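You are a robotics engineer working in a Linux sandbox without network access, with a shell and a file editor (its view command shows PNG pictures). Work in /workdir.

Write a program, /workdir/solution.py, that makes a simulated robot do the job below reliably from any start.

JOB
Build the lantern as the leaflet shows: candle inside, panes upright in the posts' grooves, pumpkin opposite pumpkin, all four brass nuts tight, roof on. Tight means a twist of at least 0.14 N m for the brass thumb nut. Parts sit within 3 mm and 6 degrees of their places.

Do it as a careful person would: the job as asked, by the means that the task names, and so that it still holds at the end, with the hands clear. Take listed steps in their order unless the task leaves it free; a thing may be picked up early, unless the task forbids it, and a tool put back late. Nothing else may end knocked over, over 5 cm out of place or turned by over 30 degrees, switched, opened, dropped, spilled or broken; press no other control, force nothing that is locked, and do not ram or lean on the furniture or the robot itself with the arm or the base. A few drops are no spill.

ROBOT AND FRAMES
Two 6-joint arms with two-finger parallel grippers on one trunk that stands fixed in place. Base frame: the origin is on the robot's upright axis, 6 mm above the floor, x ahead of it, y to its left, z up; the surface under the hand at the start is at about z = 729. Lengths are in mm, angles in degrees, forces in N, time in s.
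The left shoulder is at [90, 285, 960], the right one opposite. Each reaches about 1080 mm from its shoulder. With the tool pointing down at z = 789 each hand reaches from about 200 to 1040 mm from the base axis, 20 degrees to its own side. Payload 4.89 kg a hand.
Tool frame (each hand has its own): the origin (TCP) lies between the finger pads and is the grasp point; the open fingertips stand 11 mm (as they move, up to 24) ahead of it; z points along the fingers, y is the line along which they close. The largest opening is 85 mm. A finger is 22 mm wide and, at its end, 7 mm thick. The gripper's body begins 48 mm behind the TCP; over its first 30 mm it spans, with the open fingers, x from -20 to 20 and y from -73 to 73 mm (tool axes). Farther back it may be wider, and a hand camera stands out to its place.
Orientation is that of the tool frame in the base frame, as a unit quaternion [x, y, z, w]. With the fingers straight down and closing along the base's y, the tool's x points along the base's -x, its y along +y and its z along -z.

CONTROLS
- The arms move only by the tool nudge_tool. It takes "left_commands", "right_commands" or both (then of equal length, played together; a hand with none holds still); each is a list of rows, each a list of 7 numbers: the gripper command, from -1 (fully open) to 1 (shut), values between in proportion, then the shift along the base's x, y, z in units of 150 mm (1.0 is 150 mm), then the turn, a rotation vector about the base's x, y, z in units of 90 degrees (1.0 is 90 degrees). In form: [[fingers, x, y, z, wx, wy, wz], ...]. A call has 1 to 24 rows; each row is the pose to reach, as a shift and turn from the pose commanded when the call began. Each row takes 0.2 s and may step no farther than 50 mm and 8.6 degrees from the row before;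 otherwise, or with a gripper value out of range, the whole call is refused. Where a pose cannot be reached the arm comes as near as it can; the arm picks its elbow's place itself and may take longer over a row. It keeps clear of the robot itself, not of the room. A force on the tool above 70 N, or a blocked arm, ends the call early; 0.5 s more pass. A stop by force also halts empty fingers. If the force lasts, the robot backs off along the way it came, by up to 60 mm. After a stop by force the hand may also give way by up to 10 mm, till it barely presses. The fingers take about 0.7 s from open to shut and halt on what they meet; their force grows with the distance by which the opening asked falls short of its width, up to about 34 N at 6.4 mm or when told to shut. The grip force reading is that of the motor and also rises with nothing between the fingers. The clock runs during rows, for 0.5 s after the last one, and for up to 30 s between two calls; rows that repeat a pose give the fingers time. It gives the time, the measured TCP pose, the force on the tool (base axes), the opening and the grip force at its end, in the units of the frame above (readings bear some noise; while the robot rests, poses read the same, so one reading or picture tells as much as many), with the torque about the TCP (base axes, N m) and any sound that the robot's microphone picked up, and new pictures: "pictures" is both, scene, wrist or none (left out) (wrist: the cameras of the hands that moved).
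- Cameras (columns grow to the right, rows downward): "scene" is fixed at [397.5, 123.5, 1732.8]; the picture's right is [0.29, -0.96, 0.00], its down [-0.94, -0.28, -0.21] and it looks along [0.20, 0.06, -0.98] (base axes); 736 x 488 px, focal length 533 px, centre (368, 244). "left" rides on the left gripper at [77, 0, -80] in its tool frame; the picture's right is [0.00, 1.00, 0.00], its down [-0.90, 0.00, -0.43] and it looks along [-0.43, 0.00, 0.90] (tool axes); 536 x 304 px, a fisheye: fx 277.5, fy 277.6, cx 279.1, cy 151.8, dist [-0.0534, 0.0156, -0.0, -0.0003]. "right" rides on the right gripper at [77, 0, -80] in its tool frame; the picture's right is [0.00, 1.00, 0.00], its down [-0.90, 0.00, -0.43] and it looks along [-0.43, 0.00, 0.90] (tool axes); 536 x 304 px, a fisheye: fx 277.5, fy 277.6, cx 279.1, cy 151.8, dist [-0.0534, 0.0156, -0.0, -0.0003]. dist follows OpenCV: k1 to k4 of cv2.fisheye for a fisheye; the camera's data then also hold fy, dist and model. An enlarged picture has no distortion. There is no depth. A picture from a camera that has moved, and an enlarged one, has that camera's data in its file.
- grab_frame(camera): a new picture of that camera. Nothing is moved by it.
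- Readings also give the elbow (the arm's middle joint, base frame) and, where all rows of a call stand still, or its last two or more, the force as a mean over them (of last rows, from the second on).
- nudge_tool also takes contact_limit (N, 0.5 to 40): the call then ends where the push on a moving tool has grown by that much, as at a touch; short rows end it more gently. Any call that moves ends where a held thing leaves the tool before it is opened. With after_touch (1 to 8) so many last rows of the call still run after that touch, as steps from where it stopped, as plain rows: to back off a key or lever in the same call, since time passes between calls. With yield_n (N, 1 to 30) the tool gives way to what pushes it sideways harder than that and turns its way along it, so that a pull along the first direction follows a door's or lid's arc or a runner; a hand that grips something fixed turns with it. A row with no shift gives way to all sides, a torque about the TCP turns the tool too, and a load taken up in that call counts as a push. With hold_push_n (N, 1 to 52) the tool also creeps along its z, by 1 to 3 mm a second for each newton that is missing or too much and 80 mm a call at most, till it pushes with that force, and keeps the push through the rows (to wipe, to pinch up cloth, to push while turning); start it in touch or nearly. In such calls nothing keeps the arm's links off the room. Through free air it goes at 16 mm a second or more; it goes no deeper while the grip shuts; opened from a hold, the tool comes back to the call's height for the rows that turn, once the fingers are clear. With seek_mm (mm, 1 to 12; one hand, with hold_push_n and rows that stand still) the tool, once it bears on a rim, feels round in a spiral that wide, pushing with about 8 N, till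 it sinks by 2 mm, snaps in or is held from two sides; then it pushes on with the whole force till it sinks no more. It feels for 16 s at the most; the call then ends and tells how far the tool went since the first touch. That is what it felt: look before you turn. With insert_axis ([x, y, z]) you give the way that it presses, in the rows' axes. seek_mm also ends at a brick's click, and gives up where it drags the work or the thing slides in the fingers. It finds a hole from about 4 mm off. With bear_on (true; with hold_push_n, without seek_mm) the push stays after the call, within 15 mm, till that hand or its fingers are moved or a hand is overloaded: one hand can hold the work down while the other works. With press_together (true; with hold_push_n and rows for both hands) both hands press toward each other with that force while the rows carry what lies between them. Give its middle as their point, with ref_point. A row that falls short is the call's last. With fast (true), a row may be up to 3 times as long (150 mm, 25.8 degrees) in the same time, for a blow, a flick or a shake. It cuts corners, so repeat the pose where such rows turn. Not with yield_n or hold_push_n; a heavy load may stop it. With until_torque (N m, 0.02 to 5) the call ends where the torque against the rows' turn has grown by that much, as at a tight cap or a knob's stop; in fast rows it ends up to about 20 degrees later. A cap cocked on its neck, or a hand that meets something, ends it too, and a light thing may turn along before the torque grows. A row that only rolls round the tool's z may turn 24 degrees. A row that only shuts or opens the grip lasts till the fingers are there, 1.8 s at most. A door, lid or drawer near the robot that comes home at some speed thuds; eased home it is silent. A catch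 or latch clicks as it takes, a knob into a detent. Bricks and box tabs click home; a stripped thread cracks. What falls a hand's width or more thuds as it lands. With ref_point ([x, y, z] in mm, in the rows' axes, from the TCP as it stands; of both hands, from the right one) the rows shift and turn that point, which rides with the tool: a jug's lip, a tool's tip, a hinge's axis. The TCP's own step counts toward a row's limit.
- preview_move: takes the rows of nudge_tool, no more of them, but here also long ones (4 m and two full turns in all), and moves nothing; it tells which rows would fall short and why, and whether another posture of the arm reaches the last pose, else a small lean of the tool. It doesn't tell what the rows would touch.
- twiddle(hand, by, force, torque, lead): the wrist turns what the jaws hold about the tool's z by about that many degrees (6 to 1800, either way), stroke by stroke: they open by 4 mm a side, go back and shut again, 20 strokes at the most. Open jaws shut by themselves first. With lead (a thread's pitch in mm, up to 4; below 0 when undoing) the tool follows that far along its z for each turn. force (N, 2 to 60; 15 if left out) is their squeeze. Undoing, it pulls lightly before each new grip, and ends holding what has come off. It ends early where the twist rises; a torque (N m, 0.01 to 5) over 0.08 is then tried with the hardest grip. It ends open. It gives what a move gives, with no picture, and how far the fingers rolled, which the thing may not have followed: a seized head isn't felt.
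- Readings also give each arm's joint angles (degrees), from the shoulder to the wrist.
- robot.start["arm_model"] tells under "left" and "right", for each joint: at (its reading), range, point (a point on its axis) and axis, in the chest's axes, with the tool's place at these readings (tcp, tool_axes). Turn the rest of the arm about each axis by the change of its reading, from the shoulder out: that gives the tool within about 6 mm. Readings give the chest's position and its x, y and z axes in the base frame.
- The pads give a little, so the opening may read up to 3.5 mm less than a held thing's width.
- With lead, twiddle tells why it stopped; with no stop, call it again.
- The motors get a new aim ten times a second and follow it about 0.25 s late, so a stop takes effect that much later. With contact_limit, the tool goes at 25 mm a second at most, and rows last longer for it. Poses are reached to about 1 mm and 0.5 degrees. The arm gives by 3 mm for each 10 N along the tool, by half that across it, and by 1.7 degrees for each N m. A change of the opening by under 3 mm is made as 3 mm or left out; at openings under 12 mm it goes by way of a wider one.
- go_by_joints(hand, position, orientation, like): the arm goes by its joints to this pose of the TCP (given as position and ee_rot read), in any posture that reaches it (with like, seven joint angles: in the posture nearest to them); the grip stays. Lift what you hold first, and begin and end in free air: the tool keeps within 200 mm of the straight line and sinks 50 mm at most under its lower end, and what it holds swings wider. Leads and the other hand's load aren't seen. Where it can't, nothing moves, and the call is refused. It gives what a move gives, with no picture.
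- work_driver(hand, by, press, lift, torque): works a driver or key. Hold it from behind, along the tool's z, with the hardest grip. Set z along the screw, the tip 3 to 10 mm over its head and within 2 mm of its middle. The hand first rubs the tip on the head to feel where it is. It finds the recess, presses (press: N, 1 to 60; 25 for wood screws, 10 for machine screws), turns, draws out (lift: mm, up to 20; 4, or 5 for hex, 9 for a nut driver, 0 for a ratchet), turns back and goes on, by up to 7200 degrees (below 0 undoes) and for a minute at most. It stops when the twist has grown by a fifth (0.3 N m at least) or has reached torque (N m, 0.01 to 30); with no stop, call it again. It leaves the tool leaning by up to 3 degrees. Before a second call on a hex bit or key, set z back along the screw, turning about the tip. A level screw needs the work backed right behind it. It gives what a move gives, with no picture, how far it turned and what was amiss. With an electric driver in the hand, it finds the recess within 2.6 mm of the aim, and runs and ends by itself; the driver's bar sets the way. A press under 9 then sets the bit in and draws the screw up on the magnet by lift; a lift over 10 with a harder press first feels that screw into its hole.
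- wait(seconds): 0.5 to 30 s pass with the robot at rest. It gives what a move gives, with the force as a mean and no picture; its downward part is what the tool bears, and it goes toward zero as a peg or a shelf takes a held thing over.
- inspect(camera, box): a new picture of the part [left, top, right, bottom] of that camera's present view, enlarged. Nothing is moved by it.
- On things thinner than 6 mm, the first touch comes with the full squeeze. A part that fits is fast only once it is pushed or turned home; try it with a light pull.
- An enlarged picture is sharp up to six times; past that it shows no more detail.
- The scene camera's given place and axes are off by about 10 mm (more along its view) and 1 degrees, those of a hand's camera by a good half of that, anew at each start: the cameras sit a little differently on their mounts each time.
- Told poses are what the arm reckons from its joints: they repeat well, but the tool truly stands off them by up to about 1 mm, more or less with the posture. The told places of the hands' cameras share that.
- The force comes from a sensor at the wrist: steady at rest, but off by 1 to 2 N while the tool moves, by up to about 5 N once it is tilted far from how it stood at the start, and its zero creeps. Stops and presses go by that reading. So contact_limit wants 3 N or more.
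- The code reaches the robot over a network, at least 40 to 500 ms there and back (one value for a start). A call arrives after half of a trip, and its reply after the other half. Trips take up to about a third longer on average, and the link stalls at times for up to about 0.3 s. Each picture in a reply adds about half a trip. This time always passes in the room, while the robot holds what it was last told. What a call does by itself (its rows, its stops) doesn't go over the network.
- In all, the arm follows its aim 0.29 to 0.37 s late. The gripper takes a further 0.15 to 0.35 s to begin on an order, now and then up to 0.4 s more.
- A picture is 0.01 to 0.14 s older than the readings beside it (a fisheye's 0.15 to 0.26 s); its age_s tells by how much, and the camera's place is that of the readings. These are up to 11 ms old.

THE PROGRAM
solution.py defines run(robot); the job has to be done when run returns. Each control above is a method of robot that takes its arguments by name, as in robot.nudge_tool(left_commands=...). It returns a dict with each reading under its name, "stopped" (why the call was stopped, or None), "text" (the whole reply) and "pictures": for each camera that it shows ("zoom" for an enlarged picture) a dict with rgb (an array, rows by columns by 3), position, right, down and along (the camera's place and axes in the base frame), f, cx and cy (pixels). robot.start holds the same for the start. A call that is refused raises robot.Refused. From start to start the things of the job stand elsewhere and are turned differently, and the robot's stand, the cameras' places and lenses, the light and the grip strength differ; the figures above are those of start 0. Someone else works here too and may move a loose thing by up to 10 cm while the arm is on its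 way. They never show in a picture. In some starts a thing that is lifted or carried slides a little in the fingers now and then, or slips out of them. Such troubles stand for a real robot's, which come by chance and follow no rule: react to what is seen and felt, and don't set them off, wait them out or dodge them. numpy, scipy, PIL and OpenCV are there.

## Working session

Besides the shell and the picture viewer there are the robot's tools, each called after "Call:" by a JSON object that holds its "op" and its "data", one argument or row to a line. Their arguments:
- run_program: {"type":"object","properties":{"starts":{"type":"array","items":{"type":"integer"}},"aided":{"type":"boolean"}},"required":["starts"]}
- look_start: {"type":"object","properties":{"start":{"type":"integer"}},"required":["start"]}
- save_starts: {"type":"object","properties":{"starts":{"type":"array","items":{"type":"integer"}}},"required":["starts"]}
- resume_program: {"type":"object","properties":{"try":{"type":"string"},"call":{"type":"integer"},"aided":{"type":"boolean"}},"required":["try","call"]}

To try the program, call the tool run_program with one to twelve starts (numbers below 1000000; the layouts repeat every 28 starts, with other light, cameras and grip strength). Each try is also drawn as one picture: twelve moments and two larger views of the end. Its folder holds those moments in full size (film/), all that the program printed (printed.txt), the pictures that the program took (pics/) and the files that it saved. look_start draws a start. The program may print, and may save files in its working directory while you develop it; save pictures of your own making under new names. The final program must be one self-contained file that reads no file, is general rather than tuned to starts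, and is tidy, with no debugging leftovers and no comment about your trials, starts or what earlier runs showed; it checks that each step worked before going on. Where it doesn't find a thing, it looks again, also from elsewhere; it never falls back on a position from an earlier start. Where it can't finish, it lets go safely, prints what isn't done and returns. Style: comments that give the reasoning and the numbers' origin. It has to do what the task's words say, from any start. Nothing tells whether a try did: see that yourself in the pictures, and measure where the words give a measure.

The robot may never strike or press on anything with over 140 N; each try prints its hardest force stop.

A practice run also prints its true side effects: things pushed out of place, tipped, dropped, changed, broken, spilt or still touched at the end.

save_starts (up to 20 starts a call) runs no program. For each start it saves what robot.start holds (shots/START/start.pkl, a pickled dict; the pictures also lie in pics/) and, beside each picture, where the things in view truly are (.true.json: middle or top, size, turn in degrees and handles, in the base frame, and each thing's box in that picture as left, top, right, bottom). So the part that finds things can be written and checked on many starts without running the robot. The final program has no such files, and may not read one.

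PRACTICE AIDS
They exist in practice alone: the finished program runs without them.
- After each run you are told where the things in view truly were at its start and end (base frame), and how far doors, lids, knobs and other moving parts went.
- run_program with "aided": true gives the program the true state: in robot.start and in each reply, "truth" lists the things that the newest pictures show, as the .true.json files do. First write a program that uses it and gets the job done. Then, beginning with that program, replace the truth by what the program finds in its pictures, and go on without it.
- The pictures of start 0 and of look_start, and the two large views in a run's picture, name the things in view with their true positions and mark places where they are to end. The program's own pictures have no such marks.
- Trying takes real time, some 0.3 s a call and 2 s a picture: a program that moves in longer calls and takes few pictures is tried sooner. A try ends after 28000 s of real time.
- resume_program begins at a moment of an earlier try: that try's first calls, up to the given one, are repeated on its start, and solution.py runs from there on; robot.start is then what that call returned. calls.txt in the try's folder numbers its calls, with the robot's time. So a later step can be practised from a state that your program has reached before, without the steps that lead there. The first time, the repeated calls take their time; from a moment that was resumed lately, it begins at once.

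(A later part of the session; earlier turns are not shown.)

```bash
cd /workdir && wc -l src/* && cat src/00_head.py src/10_geometry.py src/30_arm.py
```

```text
   24 src/00_head.py
  406 src/10_geometry.py
  176 src/20_view.py
  256 src/25_fit.py
  216 src/30_arm.py
  142 src/35_kit.py
  698 src/40_job.py
 1918 total
"""Builds the harvest lantern in the leaflet's order: candle, posts, pumpkin panes,
leaf panes, frame, nuts, roof.

Parts are found by colour in a sweep of wide pictures and then measured by fitting
their edges to enlarged ones. The fits have about 0.7 mm of play a side, so the
hand's camera is first calibrated on the lantern's base, and both the lantern and
the part in the fingers are measured anew before each part goes in. Lengths are in
mm, angles in degrees; poses are 4 x 4 matrices in the base frame.
"""
import contextlib
import functools
import itertools

import cv2
import numpy as np
from scipy import ndimage, optimize
from scipy.spatial import ConvexHull
from scipy.spatial.transform import Rotation


class Setback(Exception):
    """A step did not work; its text tells what was seen or felt."""


# ---------------------------------------------------------------- poses

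inv = np.linalg.inv
norm = np.linalg.norm
UP = np.array([0.0, 0.0, 1.0])


def twist(motion):
    """The pose for a shift (first three numbers) and a rotation vector (last three)."""
    result = np.eye(4)
    result[:3, :3] = Rotation.from_rotvec(motion[3:], degrees=True).as_matrix()
    result[:3, 3] = motion[:3]
    return result


def untwist(place):
    return np.r_[place[:3, 3], Rotation.from_matrix(place[:3, :3]).as_rotvec(degrees=True)]


def pose(x=0.0, y=0.0, z=0.0, yaw=0.0):
    return twist([x, y, z, 0, 0, yaw])


def turn(x=0.0, y=0.0, z=0.0):
    return twist([0, 0, 0, x, y, z])


def raised(place, height):
    return pose(z=height) @ place


def apply(place, points):
    return np.asarray(points) @ place[:3, :3].T + place[:3, 3]


def yaw_of(place):
    return np.degrees(np.arctan2(place[1, 0], place[0, 0]))


def tilt_of(place):
    return np.degrees(np.arccos(np.clip(place[2, 2], -1, 1)))


def tilted_like(model, place):
    """That place, with exactly the tilt of the model."""
    return pose(*place[:3, 3], yaw_of(place @ inv(model))) @ pose(*-model[:3, 3]) @ model


def wrap(angle, period=360.0):
    return (angle + period / 2) % period - period / 2


def best(options):
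    """Of (score, ...) tuples, the one with the highest score."""
    return max(options, key=lambda option: option[0])


QUARTERS = [turn(z=90 * k) for k in range(4)]


# ---------------------------------------------------------------- shapes

def rectangle(width, depth=None, middle=(0, 0)):
    half = np.array([width, width if depth is None else depth]) / 2
    return half * [[1, 1], [-1, 1], [-1, -1], [1, -1]] + middle


def polygon(radius, corners, middle=(0, 0)):
    angles = np.arange(corners) * 2 * np.pi / corners
    return radius * np.c_[np.cos(angles), np.sin(angles)] + middle


def at_height(outline, z):
    return np.c_[outline, np.full(len(outline), float(z))]


class Solid:
    """A convex body; it hides edges from a camera and stands in the hand's way."""

    def __init__(self, corners):
        hull = ConvexHull(corners)
        self.corners = hull.points[hull.vertices]
        self.triangles = hull.points[hull.simplices]
        self.planes = np.unique(hull.equations.round(5), axis=0)

    def heights(self, points):
        """For each face, how far the points lie outside it."""
        return (np.inner(self.planes[:, :3], points).T + self.planes[:, 3]).T

    def distance(self, points):
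        return self.heights(points).max(axis=0)

    def hides(self, points, eye):
        # The body is shrunk by 0.1 mm, so that it does not hide its own near edges.
        start, end = self.heights(points) + 0.1, self.heights([eye]) + 0.1
        crossing = start / np.where(start == end, 1e-9, start - end)
        enters = np.where(start > 0, np.where(end > 0, 2.0, crossing), 0.0).max(axis=0)
        leaves = np.where((start <= 0) & (end > 0), crossing, 1.0).min(axis=0)
        return enters < leaves

    def skin(self, spacing):
        """Points all over the surface, about that far apart."""
        points = []
        for triangle in self.triangles:
            n = int(norm(triangle - np.roll(triangle, 1, axis=0), axis=1).max() / spacing) + 1
            shares = [(i, j, n - i - j) for i in range(n + 1) for j in range(n + 1 - i)]
            points.append(np.array(shares) @ triangle / n)
        points = np.vstack(points)
        _, keep = np.unique((points / spacing).round(), axis=0, return_index=True)
        return np.vstack([self.corners, points[keep]])


class Shape:
    """A part's bodies and visible edges. Its origin is the middle of its foot.

    period is the least turn about its upright axis that leaves it looking the same
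    (0 for a round part), spacing the distance between the points of an edge, and
    fewest their least number.
    """

    def __init__(self, name, colour=None, period=360, spacing=4.0, fewest=1):
        self.name, self.colour, self.period, self.spacing, self.fewest = name, colour, period, spacing, fewest
        self.solids, self.cylinders = [], []
        self.points, self.tangents = np.zeros((0, 3)), np.zeros((0, 3))

    def add_edge(self, points, tangents):
        self.points = np.vstack([self.points, points])
        self.tangents = np.vstack([self.tangents, tangents])

    def line(self, start, end):
        length = norm(end - start)
        count = max(self.fewest, round(length / self.spacing))
        shares = 0.08 + 0.84 * (np.arange(count)[:, None] + 0.5) / count  # corners blur
        self.add_edge(start + shares * (end - start), np.tile((end - start) / length, (count, 1)))

    def loop(self, outline, z):
        corners = at_height(outline, z)
        for start, end in zip(corners, np.roll(corners, -1, axis=0)):
            self.line(start, end)

    def circle(self, radius, z, middle=(0, 0)):
        spokes = polygon(1.0, max(12, round(2 * np.pi * radius / self.spacing)))
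        self.add_edge(at_height(radius * spokes + middle, z), at_height(spokes[:, ::-1] * [-1, 1], 0))

    def body(self, *levels):
        self.solids.append(Solid(np.vstack([at_height(*level) for level in levels])))

    def faceted(self, *levels, solid=True):
        """A body with flat faces between outlines, each given as (outline, height)."""
        for level in levels:
            self.loop(*level)
        for lower, upper in zip(levels, levels[1:]):
            for start, end in zip(at_height(*lower), at_height(*upper)):
                self.line(start, end)
        if solid:
            self.body(*levels)

    def cylinder(self, radius, foot, top, middle=(0, 0)):
        self.cylinders.append((np.array(middle, float), radius, foot, top))
        self.body((polygon(radius, 16, middle), foot), (polygon(radius, 16, middle), top))

    def include(self, shape, seat):
        """Adds another shape that stands upright on that seat."""
        if shape is not NUT:  # a nut's edges lie wherever its thread has left them
            self.add_edge(apply(seat, shape.points[::2]), shape.tangents[::2] @ seat[:3, :3].T)
        self.solids += [Solid(apply(seat, solid.corners)) for solid in shape.solids]
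        self.cylinders += [(apply(seat, [*middle, 0])[:2], radius, foot + seat[2, 3], top + seat[2, 3])
                           for middle, radius, foot, top in shape.cylinders]

    def edges(self, eye):
        """Edge points and their directions; a cylinder's outline depends on the eye."""
        points, tangents = [self.points], [self.tangents]
        for middle, radius, foot, top in self.cylinders:
            toward = eye[:2] - middle
            if norm(toward) < 1.5 * radius:
                continue
            heights = np.linspace(foot, top, max(4, round((top - foot) / self.spacing)) + 2)[1:-1]
            for side in (-1, 1):
                angle = np.arctan2(toward[1], toward[0]) + side * np.arccos(radius / norm(toward))
                limb = middle + radius * np.array([np.cos(angle), np.sin(angle)])
                points.append(np.c_[np.tile(limb, (len(heights), 1)), heights])
                tangents.append(np.tile(UP, (len(heights), 1)))
        return np.vstack(points), np.vstack(tangents)

    def corners(self):
        return np.vstack([solid.corners for solid in self.solids])

    def skin(self):
        return np.vstack([solid.skin(5.0) for solid in self.solids])

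    def foot(self):
        """The same bodies, with only their lowest edges."""
        shape, lowest = Shape(self.name), self.points[:, 2] == 0
        shape.solids = self.solids
        shape.add_edge(self.points[lowest], self.tangents[lowest])
        return shape

    def middle(self):
        return UP * self.corners[:, 2].max() / 2


# The kit's sizes, triangulated from enlarged pictures of its parts.
RODS = rectangle(80.0)
DECK = 18.0          # top of the base's board
RING_TOP = 24.0      # rim of the candle's ring
SHANK_TOP, ROD_TOP = 110.0, 124.0  # between them lies the thread
SOCKET_FLOOR = 14.8  # the posts stand in square sockets, 21.6 wide
POST_HEIGHT = 89.7
PANE_WIDTH, PANE_THICKNESS, PANE_HEIGHT = 68.5, 4.0, 86.0
FRAME_WIDTH, FRAME_WINDOW, FRAME_HEIGHT = 110.0, 51.0, 10.0
POST_TOP = SOCKET_FLOOR + POST_HEIGHT
FRAME_TOP = POST_TOP + FRAME_HEIGHT
SPIGOT = 6.0         # the roof's plug, which goes into the frame's window
RACK_FLOOR, RACK_TOP = 6.0, 21.5


def base_shape():
    shape = Shape("base", "walnut", 90, 5.0)
    shape.faceted((rectangle(115.8), 2.0), (rectangle(115.8), DECK - 0.3))
    for rod in RODS:
        shape.loop(rectangle(21.7, middle=rod), DECK)
        shape.cylinder(2.35, DECK, ROD_TOP, rod)
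    shape.circle(19.7, RING_TOP)
    shape.circle(23.0, RING_TOP)
    return shape


def candle_shape():
    shape = Shape("candle", "cream", 0, 2.5)
    shape.cylinder(19.0, 0.0, 43.0)
    shape.circle(19.0, 0.0)
    shape.circle(17.6, 45.0)
    shape.cylinder(3.9, 49.5, 52.0)  # the flame's belly
    shape.body((polygon(2.0, 8), 45.0), (polygon(3.8, 8), 51.0), (polygon(0.5, 8), 61.0))
    shape.middle = 22.5 * UP  # of the wax
    return shape


def post_shape():
    """The grooves, 5.4 wide and 5 deep, open toward its x and y."""
    shape = Shape("post", "pine", 360, 1.6)
    outline = np.array([[10, -10], [10, -2.7], [5, -2.7], [5, 2.7], [10, 2.7], [10, 10],
                        [2.7, 10], [2.7, 5], [-2.7, 5], [-2.7, 10], [-10, 10], [-10, -10]])
    for z in (0.0, POST_HEIGHT):
        shape.loop(outline, z)
        shape.circle(3.2, z)
    shape.spacing = 8.0
    for foot, top in zip(at_height(outline, 0.0), at_height(outline, POST_HEIGHT)):
        shape.line(foot, top)
    shape.body((outline, 0.0), (outline, POST_HEIGHT))
    return shape


def pane_shape(name, colour):
    # The hand's camera sees it edge-on, where only the short edges tell its place.
    shape = Shape(name, colour, 180, 7.0, fewest=10)
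    outline = rectangle(PANE_WIDTH, PANE_THICKNESS)
    shape.faceted((outline, 0.0), (outline, PANE_HEIGHT))
    return shape


def rack_shape():
    shape = Shape("rack", "pine", 180, 5.0)
    shape.faceted((rectangle(90, 170), 0.0), (rectangle(90, 170), RACK_TOP))
    return shape


def frame_shape():
    shape = Shape("frame", "walnut", 90, 4.0)
    for width in (FRAME_WIDTH, FRAME_WINDOW):
        shape.faceted((rectangle(width), 0.0), (rectangle(width), FRAME_HEIGHT), solid=False)
    bar = rectangle(FRAME_WIDTH, (FRAME_WIDTH - FRAME_WINDOW) / 2, (0, (FRAME_WIDTH + FRAME_WINDOW) / 4))
    for outline in (bar, -bar, bar[:, ::-1], -bar[:, ::-1]):
        shape.body((outline, 0.0), (outline, FRAME_HEIGHT))
    for rod in RODS:
        shape.circle(3.2, FRAME_HEIGHT, rod)
    return shape


def nut_shape():
    """Eight-sided, 18.5 across the flats, which face its x and y."""
    shape = Shape("nut", "brass", 45, 1.5)
    octagon = polygon(1.0, 16)[1::2]
    shape.faceted(*[(radius * octagon, z) for radius, z in ((7.5, 0), (10, 4), (10, 14), (6, 19))])
    shape.circle(2.6, 0.0)
    return shape


def roof_shape():
    shape = Shape("roof", "black", 90, 3.0)
    shape.faceted((rectangle(49.7), 0.0), (rectangle(49.7), SPIGOT))
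    shape.faceted((rectangle(60), SPIGOT), (rectangle(60), 9.0), (rectangle(18), 22.0))
    shape.cylinder(8.5, 29.0, 38.0)
    shape.circle(6.0, 41.0)
    shape.body((polygon(5.0, 8), 22.0), (polygon(5.9, 8), 41.0))
    return shape


def tip_shape():
    """What a rod shows over the frame."""
    shape = Shape("rod's tip", spacing=0.8)
    shape.cylinder(2.5, 0.0, 10.0)
    shape.circle(2.5, 0.0)
    shape.circle(2.5, 10.0)
    return shape


def leaflet_shape():
    """Level sections through the pictures in its two lower rows; it leans back along its x."""
    shape = Shape("leaflet")
    for x, z, size, columns in ((25, 37, 64, (-100, 100)), (73, 101, 46, (-150, -50, 50, 150))):
        for outline in (rectangle(size, middle=(x, y)) for y in columns):
            shape.body((outline, z - 5), (outline, z + 5))
    return shape


def corner_shape():
    """The leaflet's A3 board, with 6 mm to spare, and the walls behind it and at its left."""
    shape = Shape("corner")
    shape.body((rectangle(196, 432, (90, 0)), 0.0), (rectangle(12, 432, (182, 0)), 248.0))
    for wall in (rectangle(400, 3000, (370, 0)), rectangle(3000, 400, (0, 740))):
        shape.body((wall, -500.0), (wall, 1500.0))
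    return shape


BASE, CANDLE, POST, RACK = base_shape(), candle_shape(), post_shape(), rack_shape()
PUMPKIN, LEAF = pane_shape("pumpkin pane", "orange"), pane_shape("leaf pane", "green")
FRAME, NUT, ROOF = frame_shape(), nut_shape(), roof_shape()
TIP, LEAFLET, CORNER = tip_shape(), leaflet_shape(), corner_shape()
PANES = (PUMPKIN, LEAF)


def fingertip(opening):
    """How far the tips stand ahead of the TCP: 11 open, 24 shut, on links of 57 mm."""
    return np.sqrt(57.15 ** 2 - (opening / 2 - 5.5) ** 2) - 32.5


@functools.lru_cache(maxsize=None)
def gripper_shape(opening):
    """The hand in its tool frame, as measured in pictures from the other hand."""
    shape = Shape("hand")
    tip, inner = fingertip(opening), opening / 2

    def slab(half_width, profile):
        shape.solids.append(Solid([(x, y, z) for x in (-half_width, half_width) for y, z in profile]))

    for side in (-1, 1):
        slab(11, rectangle(7.5, 37.5, (side * (inner + 3.75), tip - 18.75)))  # pad
        slab(8, rectangle(6, 32, (side * (inner + 10.5), tip - 22)))          # its back
        linkage = [(inner, tip - 37), (inner + 14, tip - 34), (inner + 31, tip - 43),
                   (max(inner + 31, 64), -70), (62, -90), (6, -72)]
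        slab(18, np.array(linkage) * [side, 1])
    shape.body((rectangle(40, 50), -48), (rectangle(40, 80), -75), (rectangle(40, 80), -92))
    shape.body((polygon(40, 12), -90), (polygon(40, 12), -200))
    shape.body((rectangle(46, 44, (82, 0)), -72), (rectangle(72, 44, (69, 0)), -115))   # camera, with a margin
    shape.body((rectangle(26, 40, (-42, 0)), -76), (rectangle(26, 40, (-42, 0)), -115))  # its plug
    return shape


class Thing:
    """A shape at a place."""

    def __init__(self, shape, place):
        self.shape, self.place = shape, place

    @property
    def middle(self):
        return apply(self.place, self.shape.middle)

    @property
    def corners(self):
        return apply(self.place, self.shape.corners)

    @property
    def skin(self):
        return apply(self.place, self.shape.skin)

    @property
    def upright(self):
        return tilt_of(self.place) < 3

    def distance(self, points):
        local = apply(inv(self.place), points)
        return np.min([solid.distance(local) for solid in self.shape.solids], axis=0)

    def overlaps(self, other):
        return norm((self.middle - other.middle)[:2]) < 15 or self.distance(other.skin).min() < -6

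    def covers(self, other):
        """Whether the other thing is over this one's board."""
        return self.distance([*other.middle[:2], self.place[2, 3] + 10]) < 4

    def hides(self, points, eye):
        to_local = inv(self.place)
        points, eye = apply(to_local, points), apply(to_local, eye)
        hidden = np.zeros(len(points), bool)
        for solid in self.shape.solids:
            if solid.distance(eye) > 15:  # nearer than that is only the camera's own housing
                hidden |= solid.hides(points, eye)
        return hidden


# ---------------------------------------------------------------- arms

FINGERS_DOWN = turn(y=180)
WIDE_OPEN = 85.0
TOUCH = 4.0  # N; the force reads up to 2 N off while the arm moves
ROW_MM, ROW_DEGREES, ROLL_DEGREES, MAX_ROWS = 45.0, 7.4, 22.6, 24  # just within nudge_tool's limits


def tool_pose(position, yaw, lean=(0, 0, 0)):
    """Fingers down, turned by yaw (0: camera toward the robot), then leant over."""
    return twist([*position, *lean]) @ pose(yaw=yaw) @ FINGERS_DOWN


class Hand:
    """One arm with its gripper and camera."""

    # Link lengths as robot.start["arm_model"] gives them: upper arm, forearm, sideways
    # offset of the wrist, first to second wrist joint, wrist to TCP.
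    UPPER, FORE, OFFSET, WRIST, TOOL = 425.0, 392.0, 134.0, 100.0, 242.0
    GIRTH = 62.0  # how far a wrist joint's housing reaches from its centre

    def __init__(self, robot, side, corner):
        self.robot, self.side, self.corner = robot, side, corner
        self.reading = start = robot.start
        first_joint = np.array(start["arm_model"][side]["point"][0])
        self.shoulder = start["chest position"] + first_joint @ np.array(start["chest axes"])
        self.home = self.aim = self.tool
        self.opening = min(self.width, WIDE_OPEN)
        self.lens = start["pictures"][side]
        self.first_mount = inv(self.tool) @ told_camera(self.lens)
        self.mount_samples = [np.zeros(6)]
        self.mount = self.first_mount  # the camera in the tool frame, as told
        self.mount_error = np.eye(4)   # where it truly sits, seen from there
        self.calibrated = False
        self.load = None               # the shape in the fingers
        self.grip = None               # its place in the tool frame
        self.grasp = None              # how it was meant to be held
        self.source = None             # where it was picked up

    # -- readings

    @property
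    def tool(self):
        place = pose(*self.reading[self.side + "_position"])
        place[:3, :3] = Rotation.from_quat(self.reading[self.side + "_ee_rot"]).as_matrix()
        return place

    @property
    def width(self):
        return self.reading[self.side + "_width"]

    @property
    def force(self):
        return np.array(self.reading.get(self.side + "_mean force", self.reading[self.side + "_ft_force"]))

    @property
    def torque(self):
        return np.array(self.reading[self.side + "_ft_torque"])

    # -- reach

    def heading(self, wrist):
        """Direction of the arm's plane, which passes beside the wrist."""
        x, y = (wrist - self.shoulder)[:2]
        aside = np.arcsin(min(1.0, self.OFFSET / np.hypot(x, y)))
        return np.degrees(np.arctan2(y, x) + np.sign(self.shoulder[1]) * aside)

    def posture(self, place):
        """The centres of the elbow and of the three wrist joints, and the roll joint's angle."""
        along = place[:3, 2]
        third = place[:3, 3] - self.TOOL * along
        across = pose(yaw=self.heading(third))[:3, 1]
        axis = np.cross(along, across)
        axis /= max(norm(axis), 1e-6)
        second = third - self.WRIST * axis
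        offset = np.sign(self.shoulder[1]) * self.OFFSET * across
        span = second + offset - self.shoulder
        cosine = (self.UPPER ** 2 + span @ span - self.FORE ** 2) / (2 * self.UPPER * norm(span))
        upper_arm = Rotation.from_rotvec(-np.arccos(min(cosine, 1)) * across).apply(self.UPPER * span / norm(span))
        roll = np.arctan2(np.cross(axis, place[:3, 0]) @ along, -axis @ place[:3, 0])
        return np.array([self.shoulder - offset + upper_arm, second + offset, second, third]), np.degrees(roll)

    def reaches(self, place, spare=0.0, opening=WIDE_OPEN):
        """The elbow must stay bent and the roll under its 175 degrees. Hand and wrist keep off the
        trunk, leaflet and walls, and the elbow out of the room behind, which no camera sees."""
        (elbow, *wrist), roll = self.posture(place)
        body = Thing(gripper_shape(round(opening)), place)
        return (norm(wrist[0] - self.shoulder) < self.UPPER + self.FORE - 8 - spare and abs(roll) < 165
                and min(place[0, 3], wrist[2][0]) > 290 and elbow[0] > -140
                and self.corner.distance(wrist).min() > self.GIRTH + spare
                and self.corner.distance(body.skin[::2]).min() > spare)

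    def clearance(self, place, opening, points):
        """The least distance between these points and the hand or wrist at that place."""
        wrist = self.posture(place)[0][1:]
        near = points[norm(points - apply(place, -70 * UP), axis=1) < 150]
        return min(Thing(gripper_shape(round(opening)), place).distance(near).min(initial=np.inf),
                   norm(points[::8, None] - wrist, axis=2).min(initial=np.inf) - self.GIRTH)

    def nearest_station(self, place):
        """That pose, drawn toward the middle of the arm's range till it is in reach."""
        middle = self.shoulder[:2] * [1, 0.6] + [480, 0]
        for share in np.arange(0, 1, 0.02):
            station = pose(*share * (middle - place[:2, 3])) @ place
            if self.reaches(station, spare=20):
                break
        return station

    def coordinates(self, place):
        """Position, yaw and lean, with the yaw counted the way that the roll joint can go."""
        axis = np.cross(-UP, place[:3, 2])
        lean = axis / max(norm(axis), 1e-9) * np.degrees(np.arctan2(norm(axis), -place[2, 2]))
        yaw = yaw_of(turn(*-lean) @ place @ inv(FINGERS_DOWN))
        heading = self.heading(place[:3, 3] - self.TOOL * place[:3, 2])
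        return np.r_[place[:3, 3], heading + wrap(yaw - heading), lean]

    # -- moving

    def path(self, start, end, step=ROW_MM, step_degrees=ROW_DEGREES):
        first, last = self.coordinates(start), self.coordinates(end)
        change = last - first
        rows = int(np.ceil(max(norm(change[:3]) / step, norm(change[3:]) / step_degrees) - 1e-6))
        stations = (first + change * row / rows for row in range(1, rows + 1))
        return [tool_pose(at[:3], at[3], at[4:]) for at in stations]

    def play(self, places, **options):
        """Runs through these poses, one a row. Gives the reason if it was stopped."""
        for first in range(0, len(places), MAX_ROWS):
            start, batch = self.aim, places[first:first + MAX_ROWS]
            fingers = 1 - 2 * self.opening / WIDE_OPEN
            rows, previous = [], np.zeros(3)
            for place in batch:
                turned = untwist(place @ inv(start))[3:]
                if norm(turned - previous) > 180:  # past half a turn, keep counting the same way round
                    turned *= 1 - 360 / norm(turned)
                rows.append(np.r_[fingers, (place - start)[:3, 3] / 150, turned / 90].tolist())
                previous = turned
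            try:
                self.reading = self.robot.nudge_tool(**{self.side + "_commands": rows}, **options)
            except self.robot.Refused as refusal:
                raise Setback(f"a move was refused: {refusal}") from None
            self.aim = batch[-1]
            off = untwist(inv(self.aim) @ self.tool)
            if self.reading["stopped"] or norm(off[:3]) > 8 or norm(off[3:]) > 4:
                self.aim = self.halted_on([start, *batch])
                return self.reading["stopped"] or "the arm fell short"
        return None

    def halted_on(self, places):
        """After a stop, the robot aims at that point of the rows' line which the tool has got to."""
        line, here = np.array([self.coordinates(place) for place in places]), self.coordinates(self.tool)
        steps = np.diff(line, axis=0)
        shares = ((here - line[:-1]) * steps).sum(axis=1) / ((steps ** 2).sum(axis=1) + 1e-9)
        at = min(line[:-1] + shares.clip(0, 1)[:, None] * steps, key=lambda point: norm(point - here))
        return tool_pose(at[:3], at[3], at[4:]) if norm(at - here) < 2 else self.tool

    def go(self, *places, step=ROW_MM, step_degrees=ROW_DEGREES, rest=0):
        """Moves through free air; rest rows at the end let the arm come to a stand."""
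        rows = []
        for start, end in zip((self.aim, *places), places):
            rows += self.path(start, end, step, step_degrees)
        stopped = self.play(rows + rest * [places[-1]])
        if stopped:
            raise Setback(f"the {self.side} hand did not arrive: {stopped}")

    def feel(self, place):
        """Moves slowly; tells whether it touched something on the way."""
        return bool(self.play(self.path(self.aim, place, step=10), contact_limit=TOUCH))

    def settle(self, target, point, tolerance=0.35):
        """Brings a point of the tool onto its aim.

        The arm lands up to 1 mm and half a degree off, but reads where it is. It leaves out or
        overdoes moves as small as that, so each correction goes by a short detour.
        """
        self.go(target, step=15, rest=1)
        pivot = pose(*apply(target, point))
        for _ in range(3):
            miss = untwist(inv(pivot) @ self.tool @ inv(target) @ pivot)
            askew = norm(miss[3:]) > tolerance
            if norm(miss[:2]) < tolerance and not askew:
                break
            miss[3:] *= askew
            self.aim = pivot @ twist(0.65 * miss) @ inv(pivot) @ self.aim  # the rest is the reading's noise
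            wiggle = pose(*point / 2) @ turn(x=1.2 * askew, z=1.2 * askew) @ pose(*-point / 2)
            self.go(raised(target, 1.5) @ wiggle, target, rest=1)

    def set_fingers(self, opening):
        self.opening = opening
        self.play(3 * [self.aim])  # the gripper may begin up to 0.75 s late

    # -- looking

    def view(self, picture):
        # Both readings are rounded; their mean relation is good to a few hundredths.
        self.mount_samples.append(untwist(inv(self.tool @ self.first_mount) @ told_camera(picture)))
        self.mount = self.first_mount @ twist(np.median(self.mount_samples, axis=0))
        return View(picture, self)

    def wide_view(self):
        return self.view(self.robot.grab_frame(camera=self.side)["pictures"][self.side])

    def close_view(self, points, margin=8.0):
        """An enlarged picture of these points, with a margin in mm round them."""
        local = apply(inv(self.tool @ self.mount @ self.mount_error), points)
        pixels = fisheye_pixels(self.lens, local)
        scale = self.lens["f"] / norm(local, axis=1).mean()
        # At least 80 mm across: any closer, the bevels on the edges show as edges of their own.
        extra = max(margin * scale, (80 * scale - np.ptp(pixels, axis=0).max()) / 2)
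        size = np.array(self.lens["rgb"].shape[1::-1])
        low = np.clip(pixels.min(axis=0) - extra, 0, size - 40)
        high = np.clip(pixels.max(axis=0) + extra, low + 40, size)
        box = [int(side) for side in (*low, *high)]
        return self.view(self.robot.inspect(camera=self.side, box=box)["pictures"]["zoom"])
```

```bash
cd /workdir && cat src/35_kit.py && cat dev/build.sh dev/hooks.py dev/rec.py tmp/quick.py tmp/induce2.py tmp/full.py
```

```text
# ---------------------------------------------------------------- the kit

# The leaflet's steps, each with its parts' seats on the base.
STEPS = {
    CANDLE: [pose(z=DECK)],
    POST: [quarter @ pose(*RODS[2], SOCKET_FLOOR) for quarter in QUARTERS],
    PUMPKIN: [quarter @ pose(0, RODS[2, 1], DECK) for quarter in QUARTERS[0::2]],
    LEAF: [quarter @ pose(0, RODS[2, 1], DECK) for quarter in QUARTERS[1::2]],
    FRAME: [pose(z=POST_TOP)],
    NUT: [quarter @ pose(*RODS[2], FRAME_TOP) for quarter in QUARTERS],
    ROOF: [pose(z=FRAME_TOP - SPIGOT)],
}

# The heights over its seat at which a part meets an edge on its way in.
CATCHES = {
    CANDLE: [RING_TOP - DECK],
    POST: [edge - SOCKET_FLOOR for edge in (ROD_TOP, SHANK_TOP, DECK)],
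    **{pane: [POST_TOP - DECK] for pane in PANES},
    FRAME: [edge - POST_TOP for edge in (ROD_TOP, SHANK_TOP)],
    NUT: [ROD_TOP - FRAME_TOP],
    ROOF: [SPIGOT],
}

PITCH = 0.8         # M5
THREAD_START = 4.8  # a nut drops over the rod's tip and meets the thread this far over its seat
TIGHT = 0.14        # N m, as the job asks


def tipped(shape, tilt, spin=0):
    """The shape turned by spin and then tipped toward x, touching the table, its middle over the origin."""
    place = turn(y=tilt) @ turn(z=spin)
    return pose(*-apply(place, shape.middle)[:2], -apply(place, shape.corners)[:, 2].min()) @ place


NUT_FACETS = [*itertools.product((58, 88, 128, 145), (0, 22.5)), (180, 0)]  # tilt and spin

# The ways in which a thing can rest: as it is laid out, and once it has fallen. Those that
# wide pictures can tell apart come with the colours of their sections at some heights.
RESTS = {
    BASE: [(pose(), [("walnut", 15)])],
    RACK: [(pose(), [("pine", 18), ("vivid", 18)])],
    CANDLE: [(pose(), [("cream", 36), ("amber", 51)]), (tipped(CANDLE, 90), [("cream", 28)])],
    POST: [(pose(), [("pine", 45), ("pine", 80)]), (tipped(POST, 90), [("pine", 14)]), (tipped(POST, 90, 180), [])],
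    **{pane: [(pose(z=RACK_FLOOR), [(pane.colour, 82)]), (tipped(pane, 90, 90), [(pane.colour, 3)]), (pose(), [])]
       for pane in PANES},
    FRAME: [(pose(), [("walnut", 7)])],
    NUT: [(pose(), [("brass", 10)])] + [(tipped(NUT, *way), []) for way in NUT_FACETS],
    ROOF: [(pose(), [("black", 7.5)])],
}


class Grasp:
    """A place of the tool in a part's frame.

    With the part in that attitude, the pads close on a point of it and reach depth below that;
    the hand faces yaw and leans about the line along which they close.
    """

    def __init__(self, attitude, width, point, depth, yaw, lean):
        self.width, self.opening = width, width + 11.0
        dip = 11.0 * abs(np.sin(np.radians(lean)))  # of a leaning pad's lower corner
        tips = pose(*apply(attitude, point) + (dip - depth) * UP, yaw) @ turn(y=180 + lean)
        self.place = inv(attitude) @ tips @ pose(z=-fingertip(width))
        self.straight = lean == 0 and tilt_of(attitude) == 0
        self.risk = max(0, 6 - depth) / 2


def standing_grasps(width, points, depths, yaws):
    return [Grasp(pose(), width, *way) for way in itertools.product(points, depths, yaws, (0, -15, 15, -30, 30))]


BAR = (FRAME_WIDTH + FRAME_WINDOW) / 4
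GRASPS = {
    CANDLE: standing_grasps(38.0, [(0, 0, 25)], [9], range(0, 360, 15)),
    POST: standing_grasps(20.0, [(0, 0, 74)], [16], range(0, 360, 90)),
    **{pane: standing_grasps(PANE_THICKNESS, [(0, 0, 74)], [18, 3, -5], (0, 180)) for pane in PANES},
    # The frame is wider than the jaws open, so one finger goes into its window.
    FRAME: (standing_grasps(29.5, [(0, -BAR, 10), (0, BAR, 10)], [8.2], (0, 180))
            + standing_grasps(29.5, [(-BAR, 0, 10), (BAR, 0, 10)], [8.2], (90, 270))),
    NUT: standing_grasps(19.6, [(0, 0, 9.5)], [6], range(0, 360, 45)),
    ROOF: standing_grasps(17.0, [(0, 0, 33.5)], [9], range(0, 360, 15)),
}


class Fallen:
    """How a part that has fallen over is gripped across its axis and stood up.

    sides are the spins that bring two faces between the pads, stations the places on its axis,
    stands the tilts at which it may be let go. One grip turns it by a right angle at the most,
    but a squat part tips onto its foot by itself.
    """

    def __init__(self, width, sides, stations, depths, stands):
        self.width, self.sides, self.depths, self.stands = width, sides, depths, stands
        self.points = [station * UP for station in stations]

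    def spin(self, thing):
        return min(self.sides, key=lambda spin: (thing.place @ turn(z=-spin))[2, 0])

    def grasps(self, thing):
        attitude = turn(y=tilt_of(thing.place)) @ turn(z=self.spin(thing))
        ways = itertools.product(self.points, self.depths, (0, 180), (0, -20, 20, -35, 35, 45, -45, 54, -54))
        return [Grasp(attitude, self.width, *way) for way in ways]


FALLEN = {
    CANDLE: Fallen(38.0, range(0, 360, 2), [25], [13], (0, 12)),
    POST: Fallen(20.0, range(0, 360, 90), [29, 61], [8.5], (0, 180)),  # it is the same either way up
    **{pane: Fallen(PANE_WIDTH, (90, 270), [73], [12, 1.7], (0,)) for pane in PANES},  # by its edges
    NUT: Fallen(19.6, range(0, 360, 2), [9.3], [8, 6], (0, 18)),
    ROOF: Fallen(60.0, range(0, 360, 90), [7.5], [6], (0, 35)),
}


def equivalents(shape, place):
    return [place @ turn(z=angle) for angle in range(0, 360, shape.period or 15)]


def fit_rests(view, thing, table, span, doubt, blockers):
    """A part's fits, as (quality, place), for those ways of resting that suit the height of its hint."""
    shape, fits = thing.shape, []
    rests = [Thing(shape, pose(*thing.middle[:2], table) @ rest) for rest, _ in RESTS[shape]]
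    misfits = np.array([abs(rest.middle[2] - thing.middle[2]) for rest in rests])
    for rest in itertools.compress(rests, misfits < misfits.min() + 4.5):
        quality, place = recognise(view, rest, span, all_turns(shape, None if rest.upright else 360), doubt, blockers)
        fits.append((quality, tilted_like(rest.place, place)))
    return fits


def fit_anyhow(views, thing, table, blockers):
    """The best fit of a part that may as well lean on something as rest on the table."""
    rested = [place for view in views for _, place in fit_rests(view, thing, table, 14, ON_TABLE, blockers)]
    fits = []
    for places, doubt, bonus in ((rested, ON_TABLE, 0.06), (rested + search_askew(views, thing, blockers), ASKEW, 0)):
        for place in places:
            for _ in range(3):
                quality, place = fit(views, Thing(thing.shape, place), doubt, blockers)
            if colour_share(views, Thing(thing.shape, place), blockers) > 0.35:
                fits.append((quality + bonus, place))
    return best([(0.0, thing.place), *fits])


#!/bin/bash
# usage: build.sh [extra files]  -> solution.py ; lib.py is the plain library
cd /workdir; cat src/*.py > dev/lib.py; cat src/*.py "$@" > solution.py; python3 -m py_compile solution.py

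np.set_printoptions(precision=2,suppress=True,linewidth=200,formatter={'float':lambda x:f'{x:.2f}'})
SHAPES={s.name:s for s in (BASE,POST,PUMPKIN,LEAF,CANDLE,FRAME,ROOF,NUT,RACK)}
import builtins as _b
_notes=open('notes.txt','w'); _short=[]
def _note(self,*a):
    _b.print(self.robot.n,*[f'{x:.2f}' if isinstance(x,(float,np.floating)) else x for x in a],file=_notes,flush=True)
Job.note=_note
def print(*a):
    _b.print('!!',*a,file=_notes,flush=True); _b.print(*[str(x)[:150] for x in a])
def _checkpoint(job):
    if not job.loose: return
    st=dict(table=job.table,corner=job.corner.place,loose=[(t.shape.name,t.place) for t in job.loose],lantern=job.lantern.place,built=[(s.name,p) for s,p in job.built],
        seats={s.name:v for s,v in job.open_seats.items()},hand=job.hand.side,
        hands={h.side:{k:v for k,v in h.__dict__.items() if k not in('robot','load','corner','grasp')} for h in(job.left,job.right)},
        views=[(dict(v.picture,rgb=cv2.imencode('.png',v.picture['rgb'])[1]),v.hand.side) for v in job.chart.views] if getattr(job,'_saved',None) is not job.chart else job._savedn)
    if isinstance(st['views'],list): job._saved,job._savedn=job.chart,job.robot.n
    for h in st['hands'].values(): h.pop('lens'); h['reading']={k:v for k,v in h['reading'].items() if k!='pictures'}
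    with open('states.pkl','ab') as f: _pickle.dump((job.robot.n,st),f)
    job.note('checkpoint')
Job.checkpoint=_checkpoint
def resumed_job(robot,run,call):
    """a Job as it was at that checkpoint of an earlier try"""
    robot.start=_pickle.load(open(f'/workdir/runs/{run}/log.pkl','rb'))[3]
    for p in robot.start['pictures'].values(): p['rgb']=cv2.imdecode(p['rgb'],1)
    job=Job(Rec(robot)); S={}
    with open(f'/workdir/runs/{run}/states.pkl','rb') as f:
        while f.peek(1): n,s=_pickle.load(f); S[n]=s
    st=S[call]; job.table=st['table']; job.loose=[Thing(SHAPES[n],p) for n,p in st['loose']]; job.built=[(SHAPES[n],p) for n,p in st['built']]
    job.lantern=Thing(Shape('lantern',period=90),st['lantern'])
    job.built=[(BASE,pose())]+[b for b in job.built if b[0] is not BASE]
    for part in job.built: job.lantern.shape.include(*part)
    job.open_seats={SHAPES[n]:v for n,v in st['seats'].items()}; job.hand=getattr(job,st['hand'])
    for side,d in st['hands'].items(): getattr(job,side).__dict__.update(d)
    V=st['views'] if isinstance(st['views'],list) else S[st['views']]['views']
    V=[View(dict(p,rgb=cv2.imdecode(p['rgb'],1)),getattr(job,side)) for p,side in V]
    for v in V: v.opening=85
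    job.chart=TableMap(V,job.table); job.find_leaflet(); job.rack=[t for t in job.loose if t.shape is RACK][0]
    return job
_recognise=recognise
def recognise(view,thing,*a,**k):
    q,p=_recognise(view,thing,*a,**k)
    with open('fits.pkl','ab') as f: _pickle.dump((view.hand.robot.n,thing.shape.name,thing.place,p,q,view.hand.mount_error),f)
    return q,p

import pickle as _pickle, sys as _sys
class Rec:
    """dev only: records each call and reply"""
    def __init__(s,robot,keep_rgb=False):
        s._r=robot; s.start=robot.start; s.Refused=robot.Refused; s._f=open('log.pkl','wb'); s.n=0; s.keep=keep_rgb; s.tag=None
        s._dump('start',{},robot.start)
    def _dump(s,name,kw,r):
        import cv2
        r=dict(r); pics={}
        for c,p in (r.get('pictures') or {}).items():
            p=dict(p); p['rgb']=cv2.imencode('.png',p['rgb'])[1]; pics[c]=p
        r['pictures']=pics
        _pickle.dump((s.n,name,kw,r,s.tag),s._f); s._f.flush()
    def __getattr__(s,name):
        fn=getattr(s._r,name)
        def call(**kw):
            r=fn(**kw); s.n+=1; s.last=r; s._dump(name,kw,r); return r
        return call
_screw,_check=Job.screw_down,Job.check
def screw_down(job):
    hand=job.hand; nut=(hand.tool@hand.grip)[:3,3]
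    hand.go(*[pose(*nut,-angle)@pose(*-nut)@hand.aim for angle in (20,40,60)]); return 1
def check(job,shape,seat):
    return _check(job,shape,raised(seat,4.6) if shape is NUT else seat)
Job.screw_down,Job.check=screw_down,check
def print(*a):
    _b.print('!!',*a,file=_notes,flush=True)
    if not str(a[0]).startswith('Setback'): _b.print(*a)
_insert,_persist,_add=Job.insert,Job.persist,Job.add_part
DROPS={(CANDLE,1),(POST,3),(POST,1),(PUMPKIN,2),(LEAF,1),(FRAME,1),(NUT,3),(NUT,1),(ROOF,1)}
def insert(job):
    hand=job.hand; shape=hand.load; seen=job.__dict__.setdefault('_dropped',set()); key=(shape,len(job.open_seats[shape]))
    rng=np.random.default_rng(int(abs(hand.source[1,3])*100))
    if key in DROPS-seen:
        seen.add(key); way=job.lantern.place[:3,3]+[*rng.uniform(-40,40,2)*(shape not in(CANDLE,FRAME,ROOF)),0]-apply(hand.aim@hand.grip,shape.middle); way[2]=0
        f=rng.uniform(-.2,1.1); left=(1-min(f,1))*norm(way); d=way/norm(way); job.note('DROP',left if f>0 else -1.)
        if f<0:
            hand.go(raised(hand.aim,-rng.uniform(0,50))); hand.set_fingers(hand.grasp.opening+10)
        else:
            hand.go(pose(*(way-(left+30)*d))@hand.aim,step=30); hand.opening=hand.grasp.opening+10
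            hand.play([pose(*min(30*k,left+30)*d)@hand.aim for k in (1,2,3)])
        hand.set_fingers(0); raise Setback('dropped')
    return _insert(job)
class GiveUp(Exception): pass
def add_part(job,shape):
    if job.setbacks>5: raise GiveUp
    _add(job,shape)
def persist(job,*a):
    try: _persist(job,*a)
    except GiveUp: job.setbacks=0; job.note('GAVE UP')
    return True
Job.insert,Job.persist,Job.add_part=insert,persist,add_part
def run(robot):
    Job(Rec(robot)).build()
```

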